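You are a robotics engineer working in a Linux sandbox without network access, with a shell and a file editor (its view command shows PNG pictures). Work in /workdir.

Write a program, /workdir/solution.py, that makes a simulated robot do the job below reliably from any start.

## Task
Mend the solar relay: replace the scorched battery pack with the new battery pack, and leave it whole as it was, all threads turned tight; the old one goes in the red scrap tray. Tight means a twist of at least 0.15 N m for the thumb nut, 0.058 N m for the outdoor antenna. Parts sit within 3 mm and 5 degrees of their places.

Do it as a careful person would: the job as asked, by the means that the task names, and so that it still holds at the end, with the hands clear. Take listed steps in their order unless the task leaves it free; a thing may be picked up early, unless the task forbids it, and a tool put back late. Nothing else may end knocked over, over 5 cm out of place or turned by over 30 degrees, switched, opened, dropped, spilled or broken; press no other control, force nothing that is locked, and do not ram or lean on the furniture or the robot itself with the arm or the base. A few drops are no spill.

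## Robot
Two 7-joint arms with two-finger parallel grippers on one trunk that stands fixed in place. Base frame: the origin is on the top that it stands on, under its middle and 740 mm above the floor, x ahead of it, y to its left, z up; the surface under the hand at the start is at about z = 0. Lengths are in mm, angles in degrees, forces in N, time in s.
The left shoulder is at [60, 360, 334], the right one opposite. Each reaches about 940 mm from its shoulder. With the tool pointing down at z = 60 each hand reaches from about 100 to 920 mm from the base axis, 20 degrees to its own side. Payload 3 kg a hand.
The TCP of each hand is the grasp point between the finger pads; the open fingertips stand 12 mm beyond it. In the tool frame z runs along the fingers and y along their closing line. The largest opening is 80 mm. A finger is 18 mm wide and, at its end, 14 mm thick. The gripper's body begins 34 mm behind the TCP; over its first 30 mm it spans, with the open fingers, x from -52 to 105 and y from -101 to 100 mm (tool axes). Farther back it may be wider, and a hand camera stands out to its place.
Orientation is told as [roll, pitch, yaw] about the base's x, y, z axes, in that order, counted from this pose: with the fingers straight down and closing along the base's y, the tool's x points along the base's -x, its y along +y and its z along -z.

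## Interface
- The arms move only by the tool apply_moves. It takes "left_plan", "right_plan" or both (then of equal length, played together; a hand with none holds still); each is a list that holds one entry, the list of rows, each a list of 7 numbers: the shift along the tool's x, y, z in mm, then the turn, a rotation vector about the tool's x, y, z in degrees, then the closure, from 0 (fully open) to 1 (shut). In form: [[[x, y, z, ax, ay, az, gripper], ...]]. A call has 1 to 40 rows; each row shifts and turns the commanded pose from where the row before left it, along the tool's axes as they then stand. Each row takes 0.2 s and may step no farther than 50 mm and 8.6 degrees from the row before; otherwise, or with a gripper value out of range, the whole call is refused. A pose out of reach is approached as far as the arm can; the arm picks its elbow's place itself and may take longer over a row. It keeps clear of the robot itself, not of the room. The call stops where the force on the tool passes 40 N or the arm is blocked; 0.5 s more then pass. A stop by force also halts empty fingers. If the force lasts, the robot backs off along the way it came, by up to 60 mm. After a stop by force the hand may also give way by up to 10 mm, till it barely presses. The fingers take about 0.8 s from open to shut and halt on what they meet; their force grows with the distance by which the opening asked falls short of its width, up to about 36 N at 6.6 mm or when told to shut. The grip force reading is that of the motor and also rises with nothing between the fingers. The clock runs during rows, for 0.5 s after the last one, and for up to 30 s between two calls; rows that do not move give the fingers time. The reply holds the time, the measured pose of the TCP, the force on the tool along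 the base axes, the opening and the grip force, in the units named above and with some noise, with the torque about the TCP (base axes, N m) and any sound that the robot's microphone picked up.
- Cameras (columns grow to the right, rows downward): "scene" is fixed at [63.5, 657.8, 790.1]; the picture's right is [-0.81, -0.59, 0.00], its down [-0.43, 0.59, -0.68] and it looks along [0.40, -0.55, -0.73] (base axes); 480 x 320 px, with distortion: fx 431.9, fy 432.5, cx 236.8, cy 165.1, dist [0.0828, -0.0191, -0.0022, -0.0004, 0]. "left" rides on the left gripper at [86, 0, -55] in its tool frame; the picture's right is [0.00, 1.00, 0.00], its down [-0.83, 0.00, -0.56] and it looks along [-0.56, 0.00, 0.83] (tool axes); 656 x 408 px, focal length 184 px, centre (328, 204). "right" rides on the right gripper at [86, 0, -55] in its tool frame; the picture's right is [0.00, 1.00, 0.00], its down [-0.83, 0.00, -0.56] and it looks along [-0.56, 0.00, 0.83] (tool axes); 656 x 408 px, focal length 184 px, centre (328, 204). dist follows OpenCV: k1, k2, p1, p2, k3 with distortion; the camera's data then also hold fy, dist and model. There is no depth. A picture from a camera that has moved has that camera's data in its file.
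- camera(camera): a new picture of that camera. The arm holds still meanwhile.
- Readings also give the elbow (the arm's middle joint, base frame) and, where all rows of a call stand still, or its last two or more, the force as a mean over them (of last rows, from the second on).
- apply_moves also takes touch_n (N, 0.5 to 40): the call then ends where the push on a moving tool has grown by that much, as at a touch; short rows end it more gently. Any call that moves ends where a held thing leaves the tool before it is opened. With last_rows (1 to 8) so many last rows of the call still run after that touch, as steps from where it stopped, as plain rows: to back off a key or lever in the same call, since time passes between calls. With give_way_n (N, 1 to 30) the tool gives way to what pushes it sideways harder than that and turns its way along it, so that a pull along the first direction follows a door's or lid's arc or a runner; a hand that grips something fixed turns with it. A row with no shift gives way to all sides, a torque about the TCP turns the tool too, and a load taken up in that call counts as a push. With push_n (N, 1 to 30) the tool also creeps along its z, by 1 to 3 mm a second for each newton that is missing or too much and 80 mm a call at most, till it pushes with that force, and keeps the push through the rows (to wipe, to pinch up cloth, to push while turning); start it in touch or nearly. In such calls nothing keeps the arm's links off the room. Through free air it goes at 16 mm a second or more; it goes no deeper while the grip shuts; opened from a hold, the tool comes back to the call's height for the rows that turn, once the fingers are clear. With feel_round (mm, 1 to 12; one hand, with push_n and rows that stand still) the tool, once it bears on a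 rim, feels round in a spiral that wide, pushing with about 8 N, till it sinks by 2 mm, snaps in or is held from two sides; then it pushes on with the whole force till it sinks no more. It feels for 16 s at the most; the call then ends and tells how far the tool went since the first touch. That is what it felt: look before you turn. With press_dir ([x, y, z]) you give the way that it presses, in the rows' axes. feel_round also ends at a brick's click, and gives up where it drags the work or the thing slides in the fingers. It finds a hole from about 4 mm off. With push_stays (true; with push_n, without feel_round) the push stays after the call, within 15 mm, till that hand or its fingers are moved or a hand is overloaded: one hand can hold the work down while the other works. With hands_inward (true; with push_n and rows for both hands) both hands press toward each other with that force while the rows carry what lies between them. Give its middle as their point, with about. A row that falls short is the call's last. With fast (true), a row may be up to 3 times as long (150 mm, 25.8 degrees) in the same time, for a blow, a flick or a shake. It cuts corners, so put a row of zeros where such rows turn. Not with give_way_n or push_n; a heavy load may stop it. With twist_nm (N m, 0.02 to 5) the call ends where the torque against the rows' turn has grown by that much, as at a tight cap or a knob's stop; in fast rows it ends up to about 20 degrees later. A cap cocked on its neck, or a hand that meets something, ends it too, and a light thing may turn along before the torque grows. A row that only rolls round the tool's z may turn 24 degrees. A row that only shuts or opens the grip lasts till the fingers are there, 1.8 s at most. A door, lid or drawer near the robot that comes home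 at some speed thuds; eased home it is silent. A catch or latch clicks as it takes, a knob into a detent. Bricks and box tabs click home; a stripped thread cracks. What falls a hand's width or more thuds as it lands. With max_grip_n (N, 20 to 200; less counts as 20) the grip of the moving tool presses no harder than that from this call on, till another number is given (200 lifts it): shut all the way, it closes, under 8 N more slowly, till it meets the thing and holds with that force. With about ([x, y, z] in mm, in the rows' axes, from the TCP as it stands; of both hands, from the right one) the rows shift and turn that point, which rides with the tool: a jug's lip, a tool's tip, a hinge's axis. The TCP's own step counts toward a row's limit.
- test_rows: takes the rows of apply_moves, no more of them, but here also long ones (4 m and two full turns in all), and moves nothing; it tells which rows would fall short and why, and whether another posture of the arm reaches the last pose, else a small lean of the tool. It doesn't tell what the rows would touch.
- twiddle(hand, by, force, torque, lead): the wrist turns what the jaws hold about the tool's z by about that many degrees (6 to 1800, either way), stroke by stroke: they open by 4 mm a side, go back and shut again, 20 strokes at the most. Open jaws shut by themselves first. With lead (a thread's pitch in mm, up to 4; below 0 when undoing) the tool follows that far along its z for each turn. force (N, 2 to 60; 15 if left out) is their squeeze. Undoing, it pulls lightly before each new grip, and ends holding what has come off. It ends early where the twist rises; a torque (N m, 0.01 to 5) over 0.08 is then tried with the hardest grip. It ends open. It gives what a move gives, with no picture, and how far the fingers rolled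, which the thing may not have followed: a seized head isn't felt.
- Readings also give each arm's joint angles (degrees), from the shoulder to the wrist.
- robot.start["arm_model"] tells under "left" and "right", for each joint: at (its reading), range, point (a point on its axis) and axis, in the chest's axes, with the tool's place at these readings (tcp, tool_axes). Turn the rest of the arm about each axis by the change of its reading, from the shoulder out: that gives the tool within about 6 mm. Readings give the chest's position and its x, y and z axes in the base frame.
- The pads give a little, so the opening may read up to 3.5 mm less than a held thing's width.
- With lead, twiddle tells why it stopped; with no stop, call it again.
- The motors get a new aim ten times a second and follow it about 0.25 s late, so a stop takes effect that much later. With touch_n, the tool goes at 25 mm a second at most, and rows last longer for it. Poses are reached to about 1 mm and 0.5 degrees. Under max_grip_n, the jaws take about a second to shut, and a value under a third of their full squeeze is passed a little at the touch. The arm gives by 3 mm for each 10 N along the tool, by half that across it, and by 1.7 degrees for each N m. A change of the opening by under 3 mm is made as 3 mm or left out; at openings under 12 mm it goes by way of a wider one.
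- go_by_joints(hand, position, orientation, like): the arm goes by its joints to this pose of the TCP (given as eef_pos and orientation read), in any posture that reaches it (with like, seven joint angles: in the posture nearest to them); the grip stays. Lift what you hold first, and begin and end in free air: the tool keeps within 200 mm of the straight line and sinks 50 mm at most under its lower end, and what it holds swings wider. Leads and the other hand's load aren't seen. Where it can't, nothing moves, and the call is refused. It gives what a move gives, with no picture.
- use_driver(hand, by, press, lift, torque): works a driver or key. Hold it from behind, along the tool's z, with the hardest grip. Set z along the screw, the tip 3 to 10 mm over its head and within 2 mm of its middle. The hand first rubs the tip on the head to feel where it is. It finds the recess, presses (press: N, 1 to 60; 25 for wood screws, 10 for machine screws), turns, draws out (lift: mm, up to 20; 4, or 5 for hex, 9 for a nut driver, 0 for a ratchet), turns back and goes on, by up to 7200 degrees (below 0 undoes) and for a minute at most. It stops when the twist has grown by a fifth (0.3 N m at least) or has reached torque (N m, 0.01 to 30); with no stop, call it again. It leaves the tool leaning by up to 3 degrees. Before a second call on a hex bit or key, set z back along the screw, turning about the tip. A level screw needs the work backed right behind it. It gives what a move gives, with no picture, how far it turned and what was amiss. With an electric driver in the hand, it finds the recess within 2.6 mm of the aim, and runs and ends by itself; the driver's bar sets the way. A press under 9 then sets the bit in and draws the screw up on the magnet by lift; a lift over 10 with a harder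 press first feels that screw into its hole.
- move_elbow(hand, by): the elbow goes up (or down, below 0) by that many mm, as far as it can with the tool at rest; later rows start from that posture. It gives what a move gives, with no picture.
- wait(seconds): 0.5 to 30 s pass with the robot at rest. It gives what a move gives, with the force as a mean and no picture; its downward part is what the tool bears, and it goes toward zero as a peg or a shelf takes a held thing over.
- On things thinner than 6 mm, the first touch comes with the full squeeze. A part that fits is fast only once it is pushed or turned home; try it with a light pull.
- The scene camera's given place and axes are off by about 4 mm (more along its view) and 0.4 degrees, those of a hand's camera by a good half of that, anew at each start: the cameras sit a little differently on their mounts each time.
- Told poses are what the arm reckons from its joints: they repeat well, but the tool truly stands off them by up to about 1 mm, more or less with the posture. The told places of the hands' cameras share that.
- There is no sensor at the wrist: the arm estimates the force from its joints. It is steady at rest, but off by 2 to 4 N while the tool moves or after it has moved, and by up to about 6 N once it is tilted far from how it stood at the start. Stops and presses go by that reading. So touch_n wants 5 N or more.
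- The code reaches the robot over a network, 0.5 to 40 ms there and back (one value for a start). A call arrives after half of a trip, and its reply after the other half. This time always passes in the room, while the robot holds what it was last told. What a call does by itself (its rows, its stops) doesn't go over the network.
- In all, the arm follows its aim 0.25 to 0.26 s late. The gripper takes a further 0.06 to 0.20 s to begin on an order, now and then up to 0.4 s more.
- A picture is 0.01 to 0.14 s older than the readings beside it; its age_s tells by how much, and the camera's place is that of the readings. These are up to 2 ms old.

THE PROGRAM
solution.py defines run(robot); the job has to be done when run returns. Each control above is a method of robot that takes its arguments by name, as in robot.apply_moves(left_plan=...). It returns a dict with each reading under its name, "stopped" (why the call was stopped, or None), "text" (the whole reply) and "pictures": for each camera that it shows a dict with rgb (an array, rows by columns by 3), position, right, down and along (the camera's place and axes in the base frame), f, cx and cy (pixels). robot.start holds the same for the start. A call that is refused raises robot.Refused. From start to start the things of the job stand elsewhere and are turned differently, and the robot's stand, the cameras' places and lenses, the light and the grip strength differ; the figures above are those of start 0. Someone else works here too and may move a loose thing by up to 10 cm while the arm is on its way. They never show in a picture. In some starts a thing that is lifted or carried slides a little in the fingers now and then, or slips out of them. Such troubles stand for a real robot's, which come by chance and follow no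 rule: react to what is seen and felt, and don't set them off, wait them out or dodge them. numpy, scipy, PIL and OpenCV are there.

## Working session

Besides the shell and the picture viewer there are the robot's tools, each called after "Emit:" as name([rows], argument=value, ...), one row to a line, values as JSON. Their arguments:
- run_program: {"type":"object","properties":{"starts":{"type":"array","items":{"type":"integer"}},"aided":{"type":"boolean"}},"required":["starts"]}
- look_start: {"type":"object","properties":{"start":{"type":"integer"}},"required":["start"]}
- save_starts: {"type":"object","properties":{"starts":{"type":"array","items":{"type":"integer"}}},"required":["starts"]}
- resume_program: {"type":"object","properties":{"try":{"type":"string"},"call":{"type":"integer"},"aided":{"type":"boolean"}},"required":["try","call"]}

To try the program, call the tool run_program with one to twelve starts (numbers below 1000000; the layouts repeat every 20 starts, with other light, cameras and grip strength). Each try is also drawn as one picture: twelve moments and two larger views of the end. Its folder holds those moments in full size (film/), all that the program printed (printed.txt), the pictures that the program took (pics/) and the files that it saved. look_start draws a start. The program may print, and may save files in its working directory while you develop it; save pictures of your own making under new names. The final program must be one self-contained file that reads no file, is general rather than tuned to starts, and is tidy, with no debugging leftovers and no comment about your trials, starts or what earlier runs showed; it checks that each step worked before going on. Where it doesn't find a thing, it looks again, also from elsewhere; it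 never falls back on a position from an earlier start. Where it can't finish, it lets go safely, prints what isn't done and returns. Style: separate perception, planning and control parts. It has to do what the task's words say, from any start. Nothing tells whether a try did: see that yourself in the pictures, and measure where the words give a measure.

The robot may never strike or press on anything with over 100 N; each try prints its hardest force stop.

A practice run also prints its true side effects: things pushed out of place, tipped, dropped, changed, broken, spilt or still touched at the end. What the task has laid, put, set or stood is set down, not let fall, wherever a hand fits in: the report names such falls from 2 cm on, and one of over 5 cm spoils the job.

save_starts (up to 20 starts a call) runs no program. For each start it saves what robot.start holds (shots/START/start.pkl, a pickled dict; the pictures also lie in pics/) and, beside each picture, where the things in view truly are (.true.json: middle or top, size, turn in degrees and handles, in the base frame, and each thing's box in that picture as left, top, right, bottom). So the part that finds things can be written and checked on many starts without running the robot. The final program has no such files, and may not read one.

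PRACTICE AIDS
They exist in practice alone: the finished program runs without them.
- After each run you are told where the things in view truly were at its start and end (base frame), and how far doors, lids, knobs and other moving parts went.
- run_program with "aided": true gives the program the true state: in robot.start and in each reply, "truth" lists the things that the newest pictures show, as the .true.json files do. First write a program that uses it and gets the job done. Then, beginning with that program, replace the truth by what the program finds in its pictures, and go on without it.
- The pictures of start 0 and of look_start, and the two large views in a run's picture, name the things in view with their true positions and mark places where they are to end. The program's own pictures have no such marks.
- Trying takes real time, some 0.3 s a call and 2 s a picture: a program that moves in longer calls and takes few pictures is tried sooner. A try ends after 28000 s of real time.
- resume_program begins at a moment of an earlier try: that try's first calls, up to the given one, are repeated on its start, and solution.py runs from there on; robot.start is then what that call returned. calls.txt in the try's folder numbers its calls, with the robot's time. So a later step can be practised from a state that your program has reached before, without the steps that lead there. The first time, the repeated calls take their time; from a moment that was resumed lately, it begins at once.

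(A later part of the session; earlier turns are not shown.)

```bash
cd /workdir; cat src/30_planning.py
```

```text
# =============================================================================
# Planning
# =============================================================================
# A stance is a pose of the tool as (x, y, z, yaw, lean about its x, lean about its y).
# Its yaw is not wrapped: it tells how far the wrist is wound.

WRIST_IN_TOOL = (0, 0, -215)
CEILING = 480
MOST_LEAN = 56


def upright(x, y, z, yaw):
    return np.array([x, y, z, yaw, 0.0, 0.0])


def changed(stance, z=None, yaw=None):
    return np.r_[stance[:2], stance[2] if z is None else z, stance[3] if yaw is None else yaw, stance[4:]]


def backed(stance, distance):
    """The stance drawn back along the tool's axis."""
    return np.r_[tool_pose(stance) @ (0, 0, -distance), stance[3:]]


def lean_of(tool):
    return 180 - tool.tilt


def tool_pose(stance):
    return Pose(turn([0, 0, stance[3]]) @ DOWN @ turn([stance[4], stance[5], 0]), stance[:3])


def stance_of(pose, near_yaw):
    down = -pose.R[2]
    axis = np.cross(down, (0, 0, 1))
    lean = unit(axis) * math.degrees(math.atan2(np.linalg.norm(axis), down[2]))
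    yaw = Pose(pose.R @ turn(lean).T @ DOWN).yaw
    return np.r_[pose.t, near_yaw + wrap(yaw - near_yaw), lean[:2]]


def between(start, goal, step):
    """Stances from start to goal, close enough for one row each."""
    gap = np.asarray(goal) - start
    n = max(1, math.ceil(np.linalg.norm(gap[:3]) / step), math.ceil(np.linalg.norm(gap[3:]) / 8.2))
    return list(np.linspace(start, goal, n + 1)[1:])


class Reach:
    """Where one arm works well with the tool pointing down."""

    NEAR, FAR, CAMERA_NEAR, OTHER_NEAR = 285, 788, 228, 190
    WRIST = (-190, 100)

    def __init__(self, side):
        self.refused = []
        self.sign = 1 if side == "left" else -1
        self.shoulder = np.array([60.0, 360.0 * self.sign])
        self.open_side = (-80 * self.sign, -45 * self.sign)
        self.rest = upright(280, 670 * self.sign, 380, 50 * self.sign)

    def distance(self, place):
        return np.linalg.norm(np.asarray(place)[..., :2] - self.shoulder, axis=-1)

    def bearing(self, place):
        way = np.asarray(place)[..., :2] - self.shoulder
        return np.degrees(np.arctan2(way[..., 1], way[..., 0]))

    def place_at(self, distance, bearing):
        return self.shoulder + distance * np.array([math.cos(math.radians(bearing)), math.sin(math.radians(bearing))])

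    def yaw_at(self, place, wrist):
        return self.bearing(place) + self.sign * wrist

    def wrist(self, stance):
        return self.sign * (stance[3] - self.bearing(stance))

    def stance_for(self, tool):
        """The stance for a pose of the tool, with the wrist wound to lie nearest to the middle of its range."""
        return stance_of(tool, self.yaw_at(tool.t, sum(self.WRIST) / 2))

    def covers(self, place):
        return (self.NEAR < self.distance(place)) & (self.distance(place) < self.FAR)

    def allows(self, stance):
        wrist, camera = tool_pose(stance) @ [WRIST_IN_TOOL, (113, 0, -50)]
        return (self.covers(wrist) and self.distance(camera) >= self.CAMERA_NEAR
                and self.WRIST[0] <= self.wrist(stance) <= self.WRIST[1])

    def ease(self, stance):
        """By how much the wrist keeps off the limits of its reach and off the other arm's shoulder."""
        wrist = tool_pose(stance) @ WRIST_IN_TOOL
        own, other = self.distance(wrist), self.distance(wrist * (1, -1, 1))
        return min(own - self.NEAR, self.FAR - own, other - self.OTHER_NEAR)

    def has_refused(self, stance):
        """Whether the arm has already failed to get to a stance like this one."""
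        return any((np.abs(stance - other) < (20, 20, 60, 35, 7, 7)).all() for other in self.refused)

    def nearest(self, place, margin=90):
        """The place nearest to the given one where the wrist may turn all round."""
        own, other = self.distance(CELLS), self.distance(CELLS * (1, -1))
        places = CELLS[(self.NEAR + margin < own) & (own < self.FAR - margin) & (other > self.OTHER_NEAR + margin)]
        return places[np.linalg.norm(places - place[:2], axis=1).argmin()]


def slab(x0, x1, y0, y1, z):
    x, y = np.meshgrid(*[np.linspace(a, b, math.ceil(abs(b - a) / 9) + 1) for a, b in ((x0, x1), (y0, y1))])
    return np.c_[x.ravel(), y.ravel(), np.full(x.size, z)]


def hand_slabs(opening, least=None):
    """The underside of gripper, camera and fingers as (x0, x1, y0, y1, z), in the tool frame.

    least: the narrowest opening that the fingers pass through, if they move.
    """
    slabs = [(-26, 26, -101, 101, -34), (-33, 33, -101, 101, -48), (-53, -26, -17, 17, -44), (26, 114, -35, 35, -46)]
    inner = (opening if least is None else least) / 2
    return slabs + [(-9, 9, *sorted((side * inner, side * (opening / 2 + outer))), z)
                    for side in (1, -1) for outer, z in ((14, 12), (21, -6), (40, -20))]


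@functools.lru_cache(64)
def hand_points(opening, least=None):
    return np.vstack([slab(*bounds) for bounds in hand_slabs(opening, least)])


def misses(tool, opening, cloud, margin=0.5):
    """Whether the open hand, coming along its axis to a pose, misses all points of a cloud."""
    local = tool.inverse() @ cloud
    x, y, z = local[(np.abs(local[:, :2]) < 115 + margin).all(1)].T
    slabs = np.array(hand_slabs(opening)[::-1]) + margin * np.array([-1, 1, -1, 1, 1])
    return not any(((z < low) & (x0 < x) & (x < x1) & (y0 < y) & (y < y1)).any() for x0, x1, y0, y1, low in slabs)


def cloud_of(things):
    """Points on the edges and on the tops of things."""
    surface = np.max([tops(thing) for thing in things], axis=0)
    return np.vstack([np.c_[CELLS[surface > 0], surface[surface > 0]], *[t.pose @ t.model.skin for t in things]])


def footprint(model):
    """Points that cover a model's underside."""
    low, high = model.corners.min(0), model.corners.max(0)
    return slab(low[0], high[0], low[1], high[1], low[2])


WRIST_POINTS = np.vstack([slab(-33, 33, -101, 101, -75), slab(-33, 33, -101, 101, -100), ring(50, -80),
                          ring(63, -130), ring(63, -180), ring(110, -230), ring(110, -300)])


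def slack(heights, stance, points):
    """By how much points that ride with the tool clear what is under them."""
    if math.hypot(*stance[4:]) > 20:
        points = np.vstack([points, WRIST_POINTS])
    points = tool_pose(stance) @ points
    return float((points[:, 2] - cell_values(heights, points)).min())


def swing(reach, start, goal):
    """Stances a third of a row apart that swing round the shoulder from start to goal."""
    ends = np.array([[reach.distance(s), reach.bearing(s), *s[2:]] for s in (start, goal)])
    length = math.hypot(ends[1, 0] - ends[0, 0], ends[:, 0].max() * math.radians(ends[1, 1] - ends[0, 1]))
    rows = max(1, math.ceil(length / 34), math.ceil(np.linalg.norm(goal[3:] - start[3:]) / 8.1))
    return [np.r_[reach.place_at(*row[:2]), row[2:]] for row in np.linspace(*ends, 3 * rows + 1)[1:]]


def route(reach, corners, heights, points, floor):
    """Stances past these corners, no higher than the things below demand and no lower than floor."""
    start, goal = corners[0], corners[-1]
    path = [start, *[stance for a, b in zip(corners, corners[1:]) for stance in swing(reach, a, b)]]
    need = np.array([stance[2] - slack(heights, stance, points) + 10 for stance in path])
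    need = np.array([need[max(0, i - 4):i + 5].max() for i in range(0, len(need), 3)])
    need = np.minimum(np.maximum.accumulate(need), np.maximum.accumulate(need[::-1])[::-1])
    gone = np.arange(len(need)) * 25
    z = np.max([need, np.full(len(need), floor), start[2] - gone, goal[2] - gone[::-1]], axis=0)
    path = [start, *[changed(stance, z=height) for stance, height in zip(path[::3], z)], goal]
    return [stance for a, b in zip(path, path[1:]) if np.abs(b - a).max() > 0.01 for stance in between(a, b, 45)]


def way_out(start, heights, points):
    """Stances that take the hand out of the margin round a tall thing, if it stands within that."""
    def is_clear(stance):
        return stance[2] - slack(heights, stance, points) < CEILING - 10

    if is_clear(start):
        return []
    heights = grown(heights, 4)
    steps = [np.r_[shift, yaw, 0, 0] for radius in (0, 10, 25) for shift in ring(radius, 0, n=8)
             for yaw in (0, -15, 15)]
    goal = next((start + step for step in sorted(steps, key=np.linalg.norm) if is_clear(start + step)), start)
    return between(start, goal, 10)


def routes(reach, start, goal, heights, points, floor):
    """Ways from start to goal, short and low ones first. The wrist turns on the way or at one place."""
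    def wound(place, like):
        return np.r_[place[:2], like[2], reach.yaw_at(place, reach.wrist(like)), like[4:]]

    out = way_out(start, heights, points)
    start = out[-1] if out else start
    bearing = (reach.bearing(start) + reach.bearing(goal)) / 2
    places = [start, goal, reach.place_at(420, bearing), reach.place_at(600, bearing)]
    plans = [[start, goal], *[[start, wound(place, start), wound(place, goal), goal] for place in places]]
    ways = [out + (route(reach, corners, heights, points, floor) or [goal]) for corners in plans]
    costs = [(max(stance[2] for stance in way), len(way)) for way in ways]
    order = sorted(range(len(ways)), key=lambda i: costs[i][0] / 8 + costs[i][1])
    return [ways[i] for i in order if costs[i][0] < CEILING]


def is_over_table(tool, opening):
    return (hand_points(opening) @ tool.R[2]).min() + tool.t[2] > 1.5


def rests_clear(tool, opening):
    """Whether the hand can stand at a pose over an empty table, with its closing line level."""
    return lean_of(tool) < MOST_LEAN and abs(tool.R[2, 1]) < 0.1 and is_over_table(tool, opening)


def behind(skin, centre, heading):
    """Poses of the tool with the shut fingertips just behind a body that is to be pushed along a heading."""
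    for lean, yaw in itertools.product((0, 15, -15, 30, -30, 45, -45), (0, 180, 90, 270)):
        R = turn([0, 0, heading + yaw]) @ DOWN @ turn([0, lean, 0])
        tips = rect(18, 28, 12) @ R.T
        start = Pose.flat(*(centre - tips.mean(0))[:2], skin[:, 2].min() + 2 - tips[:, 2].min(), heading)
        tools = (Pose(R, start @ (-back, 0, 0)) for back in range(12, 90, 2))
        yield from itertools.islice((tool for tool in tools if misses(tool, 0, skin, 2)), 1)


def is_inside(points, model, margin):
    return any((points @ solid.normals.T < solid.offsets + margin).all(1).any() for solid in model.solids)


class Planner:
    """Chooses how to grip one part and where to put it next, on its way to "relay", "tray" or "table"."""

    COMFORT, PATIENCE = 35, 16

    def __init__(self, scene, part, goal, main, helper):
        self.scene, self.part, self.goal, self.main, self.helper = scene, part, goal, main, helper
        self.reaches = [main, helper]
        self.takers = self.reaches if goal == "tray" else [main]
        self.heights = scene.heights(part)
        self.roomy = grown(self.heights, 12)
        self.round_relay = scene.heights(part, *scene.relay())
        self.usual_grips = [grip for grip in part.upright_grips() if not grip.cost]
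        self.dead_ends = set()
        self.spots = functools.cache(lambda: self.free_spots(15, self.cover_to_come()) + self.free_spots(50))
        self.rests, self.landing = functools.cache(self.find_rests), functools.cache(self.find_landing)
        self.righting_grips, self.shapes = functools.cache(self.find_righting_grips), functools.cache(self.find_shapes)
        self.goes_direct = functools.cache(lambda reach, grip: bool(self.direct(reach, grip)))

    def stance(self, reach, tool, heights, opening):
        """The stance for a pose of the tool, or None if it is out of reach or not clear."""
        stance = reach.stance_for(tool)
        clear = reach.allows(stance) and slack(heights, stance, hand_points(opening)) > 1.5
        return stance if clear and not reach.has_refused(stance) else None

    def variants(self, pose, in_slot=False):
        """The poses of a round part that are as good as this one."""
        if self.part.model.period:
            return [pose]
        ends = [pose, flipped(pose)] if self.part.model is SLEEVE and pose.tilt > 45 else [pose]
        return [end @ Pose.flat(0, 0, 0, yaw) for end in ends for yaw in (self.part.yaws if in_slot else ALL_ROUND)]

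    # ----- where to put it -----

    def cover_to_come(self):
        """The cover as it will lie, if it has yet to come off: being the largest part, it has the first choice."""
        cover = self.scene.cover
        if cover is self.part or cover.where != "relay":
            return []
        with self.scene.without([self.part]):
            planner = Planner(self.scene, cover, "table", self.main, self.helper)
            choice = planner.pick(self.main.rest)
            return [cover.at(planner.aside(self.main, choice[2])[0][1])] if choice else []

    def free_spots(self, ease, to_come=()):
        """Poses on bare wood, the best first, that leave room for the hand wherever it has yet to work."""
        scene, part = self.scene, self.part
        free = scene.wood & (np.max([self.heights, *map(tops, to_come)], axis=0) == 0)
        room = cv2.distanceTransform(free.astype(np.uint8), cv2.DIST_L2, 5) * CELL
        loose = [other for other in scene.parts if other is not part and other.where in ("table", "astray")]
        keep_off = [(other.centre, other.opening / 2 + 45) for other in loose]
        traffic = np.zeros(room.shape)
        if part.model.height > 40:
            sooner = [scene.tray, *to_come, *[p for p in scene.parts[scene.parts.index(part):] if p in loose]]
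            keep_off += [(scene.base.pose @ (*stud, 0), 140) for stud in STUDS]
            keep_off += [(other.centre, 140) for other in sooner]
            for other in sooner:
                midway = np.linalg.norm(CELLS - (other.centre + scene.base.centre)[:2] / 2, axis=-1)
                traffic += 4 * np.maximum(0, (70 + other.model.radius / 2 if other in to_come else 90) - midway)
        for place, radius in keep_off:
            room[np.linalg.norm(CELLS - place[:2], axis=-1) < radius - ease] = 0
        places = CELLS[::4, ::4][room[::4, ::4] > 15]
        in_front = places[:, 0] > self.main.shoulder[0]
        places = places[in_front & np.any([reach.covers(places) for reach in self.takers], axis=0)]
        drawbacks, spots = self.drawbacks(places, loose), []
        for yaw in range(0, 360 if part.model.period else 1, 20):
            covered = places[:, None] + (Pose.flat(0, 0, 0, yaw) @ footprint(part.model))[:, :2]
            least = cell_values(room, covered).min(1)
            cost = drawbacks + cell_values(traffic, covered).max(1)
            cost += 3 * np.maximum(0, (90 if part.model is ANTENNA else 50) - least)
            cost += 0.7 * abs(wrap(yaw - part.pose.yaw)) * bool(part.model.period)
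            spots += [(c, *place, yaw) for c, place in zip(cost[least > 15], places[least > 15])]
        return [Pose.flat(x, y, 0, yaw) for _, x, y, yaw in sorted(spots)]

    def drawbacks(self, places, loose):
        """Costs of places: by the way to the relay, by what stands on that way and by posts nearby.

        The antenna, which is easily knocked over, stands farther out than the rest.
        """
        middle, model = self.scene.base.centre[:2], self.part.model
        way = np.abs(np.linalg.norm(places - middle, axis=1) - 330 * (model is ANTENNA))
        hurdles = grown(np.max([tops(other) for other in [self.scene.tray, *loose]], axis=0), model.radius + 30)
        hurdles = np.maximum(hurdles, grown(tops(self.scene.leaflet), 110) - 70)
        cramped = sum(np.maximum(0, 240 - np.linalg.norm(places - fixture.pose.t[:2], axis=1)) for fixture in FIXTURES)
        return way + 3 * cell_values(hurdles, np.linspace(places, middle, 16)).mean(0) + 2 * cramped

    def find_rests(self, axis):
        """Costs and poses in which the part may be let go, the best first; a squat one settles from a little tip."""
        rests = []
        for rank, way in enumerate(self.part.ways):
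            most = min(self.part.tip, 18) if rank else self.part.tip
            rests += [(500 * rank + 8 * abs(tip), resting(self.part.model, way @ turn(tip * np.array(axis))))
                      for tip in sorted(range(-most, most + 1, 6), key=abs)]
        return rests

    def find_landing(self, grip):
        """The pose nearest to upright in which a grip can set the part down on an empty table, and its cost."""
        for cost, pose in self.rests(tuple(grip.pose.R[:, 1].round(3))):
            if rests_clear(pose @ grip.pose, grip.opening):
                return pose, cost + lean_of(pose @ grip.pose)
        return None, math.inf

    def direct(self, reach, grip):
        """Pairs of stance and target with which this grip takes the part straight to the relay or the tray."""
        part, scene = self.part, self.scene
        if self.goal == "relay" and reach is self.main and grip.proper:
            options = [(self.stance(reach, target @ grip.pose, self.round_relay, part.opening), target)
                       for target in self.variants(scene.base.pose @ part.slot, True)]
            return [option for option in options if option[0] is not None]
        way = min(part.ways, key=lambda way: lean_of(Pose(way) @ grip.pose))
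        if self.goal == "tray" and lean_of(Pose(way) @ grip.pose) < 3:
            options = []
            for lean, x, yaw in itertools.product((0, 14, -14, 24, -24, 32, -32), (0, -20, 20), range(0, 360, 30)):
                lying = resting(part.model, way @ turn(lean * grip.pose.R[:, 1]))
                target = scene.tray.pose @ Pose.flat(x, 0, TRAY_FLOOR, yaw) @ lying
                stance = self.stance(reach, target @ grip.pose, self.heights, grip.width + 8)
                if stance is not None and reach.ease(stance) > 10:
                    cost = (abs(lean) + abs(x) / 5 + abs(wrap(yaw, 180)) / 8 + abs(reach.wrist(stance) + 45) / 30
                            + max(0, self.COMFORT - reach.ease(stance)))
                    options.append((cost, stance, target))
            return [option[1:] for option in sorted(options, key=lambda option: option[0])[:1]]
        return []

    def leads_on(self, pose):
        """Whether the part, laid at a pose, is easily picked up again and taken to its goal or set more upright."""
        way = self.part.way_of(pose)
        if cell_values(self.heights, pose @ self.part.model.skin).any():
            return False
        grips = self.righting_grips(way) if way else self.usual_grips
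        for (tool, grip), reach in itertools.product(self.approaches(pose, grips), self.takers):
            stance = self.stance(reach, tool, self.roomy, grip.opening)
            if stance is not None and reach.ease(stance) > self.COMFORT:
                if way and misses(tool, grip.opening, self.shapes()[0], 10):
                    return True
                if not way and (self.goal == "table" or self.goes_direct(reach, grip)):
                    return True
        return False

    def find_righting_grips(self, way):
        """From each side, the best grip that takes the part, lying this way on an empty table, nearer to upright."""
        pose = resting(self.part.model, self.part.ways[way])
        grips = [grip for grip in self.part.leaning_grips if rests_clear(pose @ grip.pose, grip.opening)
                 and self.landing(grip)[1] < 500 * way and self.is_safe(grip)]
        grips.sort(key=lambda grip: grip.cost + self.landing(grip)[1], reverse=True)
        return list({grip.pose.R.round(2).tobytes(): grip for grip in grips}.values())

    def aside(self, reach, grip):
        """Pairs of stance and target with which this grip sets the part down at the best spot on the table."""
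        lying, _ = self.landing(grip)
        for spot in self.spots() if lying else ():
            if reach.covers(spot.t):
                options = [(self.stance(reach, place @ lying @ grip.pose, self.roomy, grip.opening), place @ lying)
                           for place in self.variants(spot)]
                options = [(stance, target) for stance, target in options
                           if stance is not None and reach.ease(stance) > self.COMFORT]
                if self.part.way_of(lying):
                    options = [option for option in options if self.leads_on(settled(self.part, option[1], 0))]
                if options and self.leads_on(settled(self.part, options[0][1], 0)):
                    return options
        return []

    def put(self, reach, grip, wrist):
        """Where the held part goes next, as (where, stance, target) with the wrist near an angle; or None."""
        options = self.direct(reach, grip)
        where, options = (self.goal, options) if options else ("table", self.aside(reach, grip))
        return (where, *min(options, key=lambda option: abs(reach.wrist(option[0]) - wrist))) if options else None

    # ----- how to take it -----

    def approaches(self, pose, grips, in_slot=False):
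        """Pairs of tool pose and grip that take the part, at a pose, from above and without touching the table."""
        axes = np.array([grip.pose.R for grip in grips]).reshape(-1, 3, 3)
        for variant in self.variants(pose, in_slot):
            _, closing, pointing = (variant.R[2] @ axes).T
            for index in np.flatnonzero((-pointing > math.cos(math.radians(MOST_LEAN))) & (np.abs(closing) < 0.55)):
                grip = grips[index]
                if is_over_table(variant @ grip.pose, grip.opening):
                    yield variant @ grip.pose, grip

    def is_safe(self, grip):
        """Whether the hand touches the part with its pads only, and not at all on its way in."""
        model = self.part.model
        return not grip.cost or (misses(grip.pose, grip.opening, model.skin, 0.8)
                                 and (grip.pose.inverse() @ model.corners)[:, 2].min() > -30
                                 and not is_inside(grip.pose @ hand_points(grip.width + 5), model, 1))

    def pick(self, start):
        """The best (reach, stance, grip) from which the part can be put somewhere useful, or None."""
        part = self.part
        if part.where in ("relay", "studs"):
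            approaches = self.approaches(part.pose, self.usual_grips, in_slot=True)
            return self.best_pick([self.main], self.round_relay, approaches, start)
        approaches = self.approaches(part.pose, part.upright_grips(part.where == "table"))
        return self.best_pick(self.reaches, self.heights, approaches, start) or self.tight_pick(part.pose, start)

    def find_shapes(self):
        """The exact shapes of the other things, as a cloud, and the heights of what the hand has to keep well off."""
        things = self.scene.things(self.part, self.scene.leaflet)
        return cloud_of(things), self.scene.heights(self.part, *things)

    def tight_pick(self, pose, start):
        """Where the usual grips have no room to spare, try all grips against the exact shapes."""
        part, choice = self.part, None
        cloud, heights = self.shapes()
        ranked = sorted(self.approaches(pose, part.upright_grips(part.where == "table") + part.leaning_grips),
                        key=lambda option: lean_of(option[0]) + option[1].cost + self.landing(option[1])[1])
        free = ((tool, grip) for tool, grip in ranked if misses(tool, grip.opening, cloud) and self.is_safe(grip))
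        while not choice and len(self.dead_ends) < self.PATIENCE and (batch := list(itertools.islice(free, 150))):
            choice = self.best_pick(self.reaches, heights, batch, start)
        return choice

    def best_pick(self, reaches, heights, approaches, start):
        options = []
        for (tool, grip), reach in itertools.product(approaches, reaches):
            stance = self.stance(reach, tool, heights, grip.opening)
            if stance is not None:
                wrist = reach.wrist(stance)
                cost = (grip.cost + 2 * abs(stance[4]) + abs(stance[5]) + 120 * (reach is self.helper)
                        + 0.5 * abs(wrist + 45) + 0.15 * abs(wrist - reach.wrist(start))
                        + (0 if self.goes_direct(reach, grip) else 400 + self.landing(grip)[1])
                        + 30 * max(0, self.COMFORT - 10 - reach.ease(stance)))
                options.append((cost, reach, stance, grip))
        for cost, reach, stance, grip in sorted(options, key=lambda option: option[0]):
            if cost < math.inf and (reach, grip) not in self.dead_ends and len(self.dead_ends) < self.PATIENCE:
                if self.goes_direct(reach, grip) or self.aside(reach, grip):
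                    return reach, stance, grip
                self.dead_ends.add((reach, grip))
        return None

    # ----- how to push it -----

    def slide(self, home):
        """(stance, grip) with which the fitted part can slide the whole relay to a pose; or None."""
        part, heights = self.part, self.round_relay
        if cell_values(heights, home @ footprint(BASE)).any():
            return None
        for grip in [grip for grip in part.upright_grips() if grip.opening < part.opening]:
            first, last = [self.stance(self.main, pose @ grip.pose, heights, grip.opening)
                           for pose in (part.pose, home @ part.slot)]
            if first is not None and last is not None and abs(first[3] - last[3]) < 180:
                return first, grip
        return None

    def shove(self, start):
        """(reach, first stance, last stance) of a push with shut fingers after which the part can be gripped."""
        part = self.part
        skin = part.pose @ part.model.skin
        surface = np.max([tops(thing) for thing in self.scene.things(part)], axis=0)
        cloud, heights = self.shapes()
        for length, heading in itertools.product((35, 70, 110), range(0, 360, 20)):
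            steps = np.outer(np.linspace(0, length, length // 8), turn([0, 0, heading])[:, 0])
            end = part.pose.shifted(*steps[-1] * 0.8)
            if (cell_values(surface, skin + steps[1:, None]) > skin[:, 2] + 1).any():
                continue
            if not cell_values(grown(np.uint8(self.scene.wood), 60), end.t):
                continue
            pushes = ((reach, *[self.stance(reach, tool.shifted(*step), heights, 0) for step in (steps[0], steps[-1])])
                      for tool in behind(skin, part.centre, heading)
                      if all(misses(tool.shifted(*step), 0, cloud) for step in steps) for reach in self.reaches)
            push = next((push for push in pushes if push[1] is not None and push[2] is not None), None)
            if push and self.tight_pick(end, start):
                return push
        return None
```

```bash
cd /workdir; cat src/26_scene.py; awk '/^===== 13/{p=1} /^===== 14/{p=0} p' runs/067_start450/log.txt | grep -v "^#\|gap\|follow" | cut -c1-190 | tail -40
```

```text
FOUND, FAINT = 0.3, 0.21
TIPS = [(0, 0, 0), (22, 0, 0), (-22, 0, 0), (0, 22, 0), (0, -22, 0), (0, 45, 0), (0, -45, 0)]


def settled(part, pose, floor):
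    """The pose in which a part comes to rest on a floor if it is let go a little tipped."""
    way = part.ways[part.way_of(pose)]
    yaw = Pose(pose.R @ way.T).yaw
    return Pose.flat(*(pose @ part.model.centre)[:2], floor, yaw) @ resting(part.model, way)


def is_sure(fit):
    return fit.quality > 0.5 or (fit.quality > FOUND and fit.edges > 0.7)


class Scene:
    """What is believed to be where; pictures keep it up to date."""

    def __init__(self):
        self.wood = self.around = self.leaflet = None
        self.missed = []
        self.base, self.tray = Thing("relay", BASE, Pose()), Thing("tray", TRAY, Pose())
        self.parts = relay_parts()
        self.cover = next(part for part in self.parts if part.model is COVER)
        self.old_pack, self.new_pack = self.parts[-2:]
        self.new_pack.where = "table"
        self.place_relay(Pose())

    def relay(self):
        """The base with the parts on it, the one that shows most first."""
        fitted = [part for part in self.parts if part.where == "relay"]
        return sorted([self.base, *fitted], key=lambda thing: thing.model is not COVER)

    def strays(self):
        return [part for part in self.parts if part.where == "astray"]

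    def lies_on_relay(self, part):
        return (np.abs(self.base.pose.inverse() @ part.pose @ part.model.skin) < (92, 50, 200)).all(1).any()

    def things(self, *without):
        everything = [self.leaflet, self.tray, self.base, *[part for part in self.parts if part.where]]
        return [thing for thing in everything if thing not in without]

    @contextlib.contextmanager
    def without(self, parts):
        """The scene as it would be with these parts gone."""
        places = [part.where for part in parts]
        for part in parts:
            part.where = None
        yield
        for part, where in zip(parts, places):
            part.where = where

    def heights(self, *without):
        return height_map(self.things(*without), self.around)

    def surface(self, part):
        """Raster of the heights at which a part could rest."""
        return np.max([tops(thing) for thing in self.things(part, self.leaflet)], axis=0)

    def place_relay(self, pose):
        self.base.pose = Pose.flat(*pose.t[:2], 0, pose.yaw)
        for part in self.parts:
            if part.where == "relay":
                part.pose = self.base.pose @ part.slot

    def update(self, body, fit):
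        """Take over the place and yaw that a fit gives a resting body."""
        thing, period = body[0], body[0].model.period
        if self.base in body:
            self.place_relay(fit.things[body.index(self.base)].pose)
        elif 1 < thing.pose.tilt < 179:
            thing.pose = fit.pose
        else:
            turned = wrap(fit.pose.yaw - thing.pose.yaw, period) if period else 0
            thing.pose = Pose(turn([0, 0, turned]) @ thing.pose.R, (*fit.pose.t[:2], thing.pose.t[2]))

    def survey(self, views):
        """Find everything in pictures of the whole table. False if something is missing."""
        self.wood = bare_wood(views)
        self.leaflet = find_leaflet(self.wood, views)
        if self.leaflet is None:
            return False
        self.around = surroundings(self.wood)
        relay, mount, middle = self.relay(), views[0].mount, np.array([400, 50])
        trials = []
        for fit in search(relay, views, [self.leaflet], middle, 520):
            mount.error = Pose()
            trials.append((fit_mount(fit.things, views, [self.leaflet]), mount.error))
        fit, mount.error = max(trials, key=lambda trial: trial[0].quality, default=(None, Pose()))
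        log("survey", [round(float(f.quality), 2) for f, _ in trials], mount.vector())  # DEV
        if fit is None or fit.quality < FOUND:
            return False
        self.update(relay, fit)
        self.leaflet = fit_pose([self.leaflet], views, relay).things[0]
        known = [self.leaflet, *relay]
        for thing in (self.tray, self.new_pack):
            fits = search([thing], views, known, middle, 520)
            log("survey", thing.name, [round(float(f.quality), 2) for f in fits])  # DEV
            if not fits or fits[0].quality < FOUND:
                return False
            self.update([thing], fits[0])
            known.append(thing)
        return True

    def calibrate(self, views):
        """Fit a camera's mount and the relay's pose together."""
        relay = self.relay()
        fit = fit_mount(relay, views, self.things(*relay))
        log("calibrate", fit.quality, views[0].mount.vector())  # DEV
        views[0].mount.known = fit.quality > 0.55
        if views[0].mount.known:
            self.update(relay, fit)
        return views[0].mount.known

    def follow(self, thing, views, span=130, least=FOUND):
        """Bring a resting thing's pose up to date, searching if it has been moved. False if it isn't seen."""
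        body = self.relay() if thing in self.relay() else [thing]
        others = self.things(*body)
        fit = fit_pose(body, views, others, STILL)
        if not is_sure(fit) and span and thing.pose.tilt < 1:
            log("  weak", thing.name, fit.quality)  # DEV
            yaws = thing.pose.yaw + np.arange(-90, 90, 10)
            fits = search(body, views, others, body[0].pose.t, span, yaws=yaws)
            for found in fits if thing in self.parts and self.base not in body else ():
                found.quality *= plausibility(found.things[0], self.surface(thing))
            found = best(fit, *fits)
            fit = found if found.quality > 1.3 * fit.quality else fit
        if self.base in body:
            fit = shaken(fit, views, others)
        elif thing.model.period == 360 and thing.pose.tilt < 1:
            fit = best(fit, fit_pose(turned_round(fit.things), views, others))
        report("follow", body[0].name, fit, body[0])  # DEV
        if fit.quality < least:
            return False
        self.update(body, fit)
        return True

    def follow_thread(self, part, view):
        """Follow the relay while the hand is at a threaded part. Returns by how much it has turned about that."""
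        body, yaw = [part, *[thing for thing in self.relay() if thing is not part]], self.base.pose.yaw
        axis = Pose.flat(*part.pose.t[:2])
        moves = [axis @ Pose.flat(0, 0, 0, angle) @ axis.inverse() for angle in range(-24, 25, 8)]
        fit = best(*[fit_pose([thing.at(move @ thing.pose) for thing in body], [view], self.things(*body), STILL)
                     for move in moves])
        report("thread", part.name, fit, part)  # DEV
        if fit.quality < FOUND:
            raise Lost("the relay is not where it was")
        self.update(body, fit)
        return abs(wrap(self.base.pose.yaw - yaw))

    def is_hidden(self, thing, view):
        """Whether other things stand between the camera and the place where a loose thing should be."""
        return thing not in self.relay() and len(outline(view, [thing], self.things(thing))[0]) < 12

    def is_unmoved(self, part, view):
        """Whether a part between the open jaws, where it shows poorly in their shadow, is still as believed."""
        before = part.pose.t
        seen = self.is_hidden(part, view) or self.follow(part, [view], 0, FOUND / 2)
        return seen and np.linalg.norm(part.pose.t - before) < 2.5

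    def review(self, views, missing):
        """Update all resting things that these pictures show well, but for a missing one. Note parts that are gone."""
        for thing in [self.base, self.tray, *[part for part in self.parts if part.where == "table"]]:
            if thing is not missing and sum(np.linalg.norm(view.camera.t - thing.centre) < 380
                                            and view.contains(view.project(thing.centre), 30) for view in views) > 1:
                before = thing.pose.t
                stayed = self.follow(thing, views) and np.linalg.norm(thing.pose.t - before) < 12
                if not stayed and thing in self.parts and thing not in self.missed:
                    self.missed.append(thing)

    def follow_held(self, part, view):
        """Measure how a part sits in the fingers; it is left as believed where the picture doesn't tell."""
        others, axes = self.things(part), view.hand.pose.R
        spread = IN_HAND if part.model.period else ROUND_IN_HAND
        fit = fit_pose([part], [view], others, spread, axes)
        if fit.edges < 0.65:
            log("  weak held", part.name, fit.quality, fit.edges)  # DEV
            lower = [part.at(part.pose.shifted(z=-z)) for z in (4, 8, 13)]
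            slid = best(*[fit_pose([guess], [view], others, spread, axes) for guess in lower])
            fit = slid if slid.quality > 1.2 * fit.quality else fit
        report("held", part.name, fit, part)  # DEV
        if fit.edges > 0.5 and fit.area > 0.3:
            part.pose = fit.pose

    def locate(self, part, views, middle, span, least=FAINT):
        """Find a part however it has come to lie: in its slot, on something level or propped up. False if unseen."""
        others, surface = self.things(part), self.surface(part)
        props = grown(surface, part.model.radius)

        def on_surface(places):
            return places + np.outer(cell_values(surface, places), (0, 0, 1))

        def on_props(places):
            return np.vstack([places[cell_values(props, places) > z] + (0, 0, z) for z in range(0, 80, 8)])

        def rate(fits):
            """Of poses that fit alike, those that are borne, level and upright are the likelier."""
            for fit in fits:
                tipped = min(abs(fit.pose.tilt - Pose(way).tilt) for way in part.ways) > 1.5
                fit.quality *= plausibility(fit.things[0], surface) * 0.9 ** (tipped + (fit.pose.tilt > 45))
            return sorted(fits, key=lambda fit: -fit.quality)

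        ways = [resting(part.model, way) for way in part.ways]
        tries = round(4 + 90 / part.model.radius)
        fits = rate(search([part], views, others, middle, span, ways, on_surface, tries=tries))
        guesses = [fit.things for fit in fits[:4]] + ([[part]] if part.where else [])
        fits += rate([fit_pose(guess, views, others, FREE) for guess in guesses])
        for yaw in (0, 180):
            home = self.base.pose @ part.slot @ Pose.flat(0, 0, part.turns * PITCH, yaw)
            fits.append(fit_pose([part.at(home)], views, others, SEATED))
        if best(*fits).quality < 0.5 and len(on_props(square(middle, span, 8))):
            ways = [resting(part.model, turn(tip) @ way) for way in part.ways for tip in TIPS]
            fits += rate(search([part], views, others, middle, span, ways, on_props, FREE))
        fit = best(*fits)
        log("  cands", *[f"{f.quality:.2f}@{f.things[0].centre.round().astype(int).tolist()}t{f.pose.tilt:.0f}" for f in sorted(fits, key=lambda f: -f.quality)[:4]])  # DEV
        report("locate", part.name, fit, part)  # DEV
        if fit.quality < least:
            return False
        self.settle(part, fit.pose)
        return True

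    def settle(self, part, pose):
        """Note a part's pose, turned as little as its symmetry allows, and tell from it where the part is."""
        if part.model.period == 180:
            pose = min(pose, pose @ Pose.flat(0, 0, 0, 180), key=lambda p: -p.R[:, 0] @ part.pose.R[:, 0])
        elif not part.model.period and 3 < pose.tilt < 177:
            if part.model is SLEEVE and pose.tilt > 90:
                pose = flipped(pose)
            pose = pose @ Pose.flat(0, 0, 0, math.degrees(math.atan2(-pose.R[2, 1], -pose.R[2, 0])))
        in_slot = (self.base.pose @ part.slot).inverse() @ pose
        in_tray = self.tray.pose.inverse() @ pose @ part.model.centre
        turned = abs(wrap(in_slot.yaw, 180)) if part.model.period else 0
        level = settled(part, pose, 0)
        if np.linalg.norm(in_slot.t[:2]) < 3.5 and max(in_slot.tilt, turned) < 6 and pose.t[2] < STUD_TOP:
            part.where = "studs"
        elif part is self.old_pack and (np.abs(in_tray) < (62, 42, 26)).all() and abs(wrap(pose.tilt, 90)) < 12:
            part.where = "tray"
        elif abs(level.tilt - pose.tilt) < 4 and abs((level.t - pose.t)[2]) < 2.2:
            part.where, pose = "table" if level.tilt < 1 else "astray", level
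        else:
            part.where = "astray"
        part.pose = pose
        log("  settled", part.where, pose.t, pose.tilt)  # DEV

    def is_seated(self, part, views):
        fit = fit_pose([part], views, self.things(part), SEATED, reaches=(4, 3, 2, 2))
        report("seated", part.name, fit, part)  # DEV
        turned = abs(fit.move.yaw) if part.model.period else 0
        return (fit.quality > FOUND and np.linalg.norm(fit.pose.t - part.pose.t) < 2.5
                and max(turned, fit.pose.tilt) < 4)

    def relay_is_flat(self, view):
        relay = self.relay()
        fit = fit_pose(relay, [view], self.things(*relay), LIFTED)
        report("flat", relay[0].name, fit, relay[0])  # DEV
        return fit.quality > FOUND and fit.pose.tilt < 1.5 and fit.pose.t[2] - relay[0].pose.t[2] < 2


   held sleeve q 0.7 e 0.77 n 100 moved [0.1, -0.0, -0.1] -0.0 tilt 11.7 ERR [1.2, 1.2, -11.5] - tilt 11
   in hand [-16.9, -0.0, 25.9] [-0.2, -0.2, 65.8]
   touch False -10.5
   held sleeve q 0.66 e 0.73 n 100 moved [0.0, -0.0, -0.0] -0.0 tilt 12.1 ERR [1.1, 1.9, -11.4] - tilt 12
   in hand [-16.9, 0.0, 25.9] [-0.3, -0.2, 65.7]
   touch False -10.06
RETRY the sleeve does not come down where it should
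  plan put table [479.7, 100.1, 30.7, -180.3, -0.1, 53.7] 12.0
  weak held sleeve 0.51 0.57
   held sleeve q 0.51 e 0.57 n 100 moved [0.2, -0.1, -0.2] 0.0 tilt 11.8 ERR [2.1, 0.0, -11.8] - tilt 11
   in hand [-17.0, 0.0, 26.2] [-0.2, -0.2, 65.6]
   touch False -10.39
  weak held sleeve 0.42 0.48
   held sleeve q 0.57 e 0.59 n 100 moved [-0.5, -0.1, -12.7] -0.0 tilt 11.7 ERR [1.7, -0.4, -23.9] - tilt 11
   in hand [-27.5, 0.0, 33.3] [-0.2, -0.3, 65.5]
   touch False -9.78
RETRY the sleeve does not come down where it should
  plan put table [368.6, 23.3, 43.6, -195.3, -0.3, 53.5] 12.0
  weak held sleeve 0.43 0.45
   held sleeve q 0.43 e 0.45 n 100 moved [0.0, -0.0, 0.0] -0.0 tilt 12.0 ERR [1.2, -0.2, -24.7] - tilt 12
   in hand [-27.5, 0.0, 33.3] [-0.1, -0.3, 65.5]
   touch False -9.98
  weak held sleeve 0.43 0.45
   held sleeve q 0.43 e 0.45 n 100 moved [0.0, 0.0, 0.0] -0.0 tilt 12.0 ERR [1.0, 0.1, -24.1] - tilt 12
   in hand [-27.5, -0.0, 33.3] [-0.2, -0.4, 65.6]
   touch False -9.78
RETRY the sleeve does not come down where it should
  plan put table [481.8, 42.2, 43.6, -210.2, -0.3, 53.6] 12.0
  weak held sleeve 0.49 0.55
   held sleeve q 0.49 e 0.55 n 100 moved [0.2, 0.1, -0.0] -0.0 tilt 12.0 ERR [1.4, -0.3, -24.0] - tilt 12
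   in hand [-27.5, -0.2, 33.3] [-0.1, -0.4, 65.6]
   touch True 0.51
  weak sleeve 0.01
  settled table [484.8, 41.4, 0.0] 0.0
  plan pick table True [484.8, 41.4, 14.5, -0.1, -0.0, 0.0] 0 15.1
  plan put relay [346.3, -67.5, 48.5, -9.2, -0.0, 0.0] 0.0
   held sleeve q 0.81 e 0.91 n 100 moved [-0.1, 0.0, 0.4] -0.0 tilt 0.4 ERR [0.0, -0.3, -0.1] - tilt 0
   in hand [0.1, 0.0, 14.1] [0.0, 0.1, 0.2]
   touch True 0.13 [-0.8, -0.7, 0.1]
   seated sleeve q 0.79 e 0.86 n 100 moved [-0.8, 0.4, 1.3] 0.8 tilt 0.9 ERR [-1.2, 0.3, 1.3] - tilt 0
```

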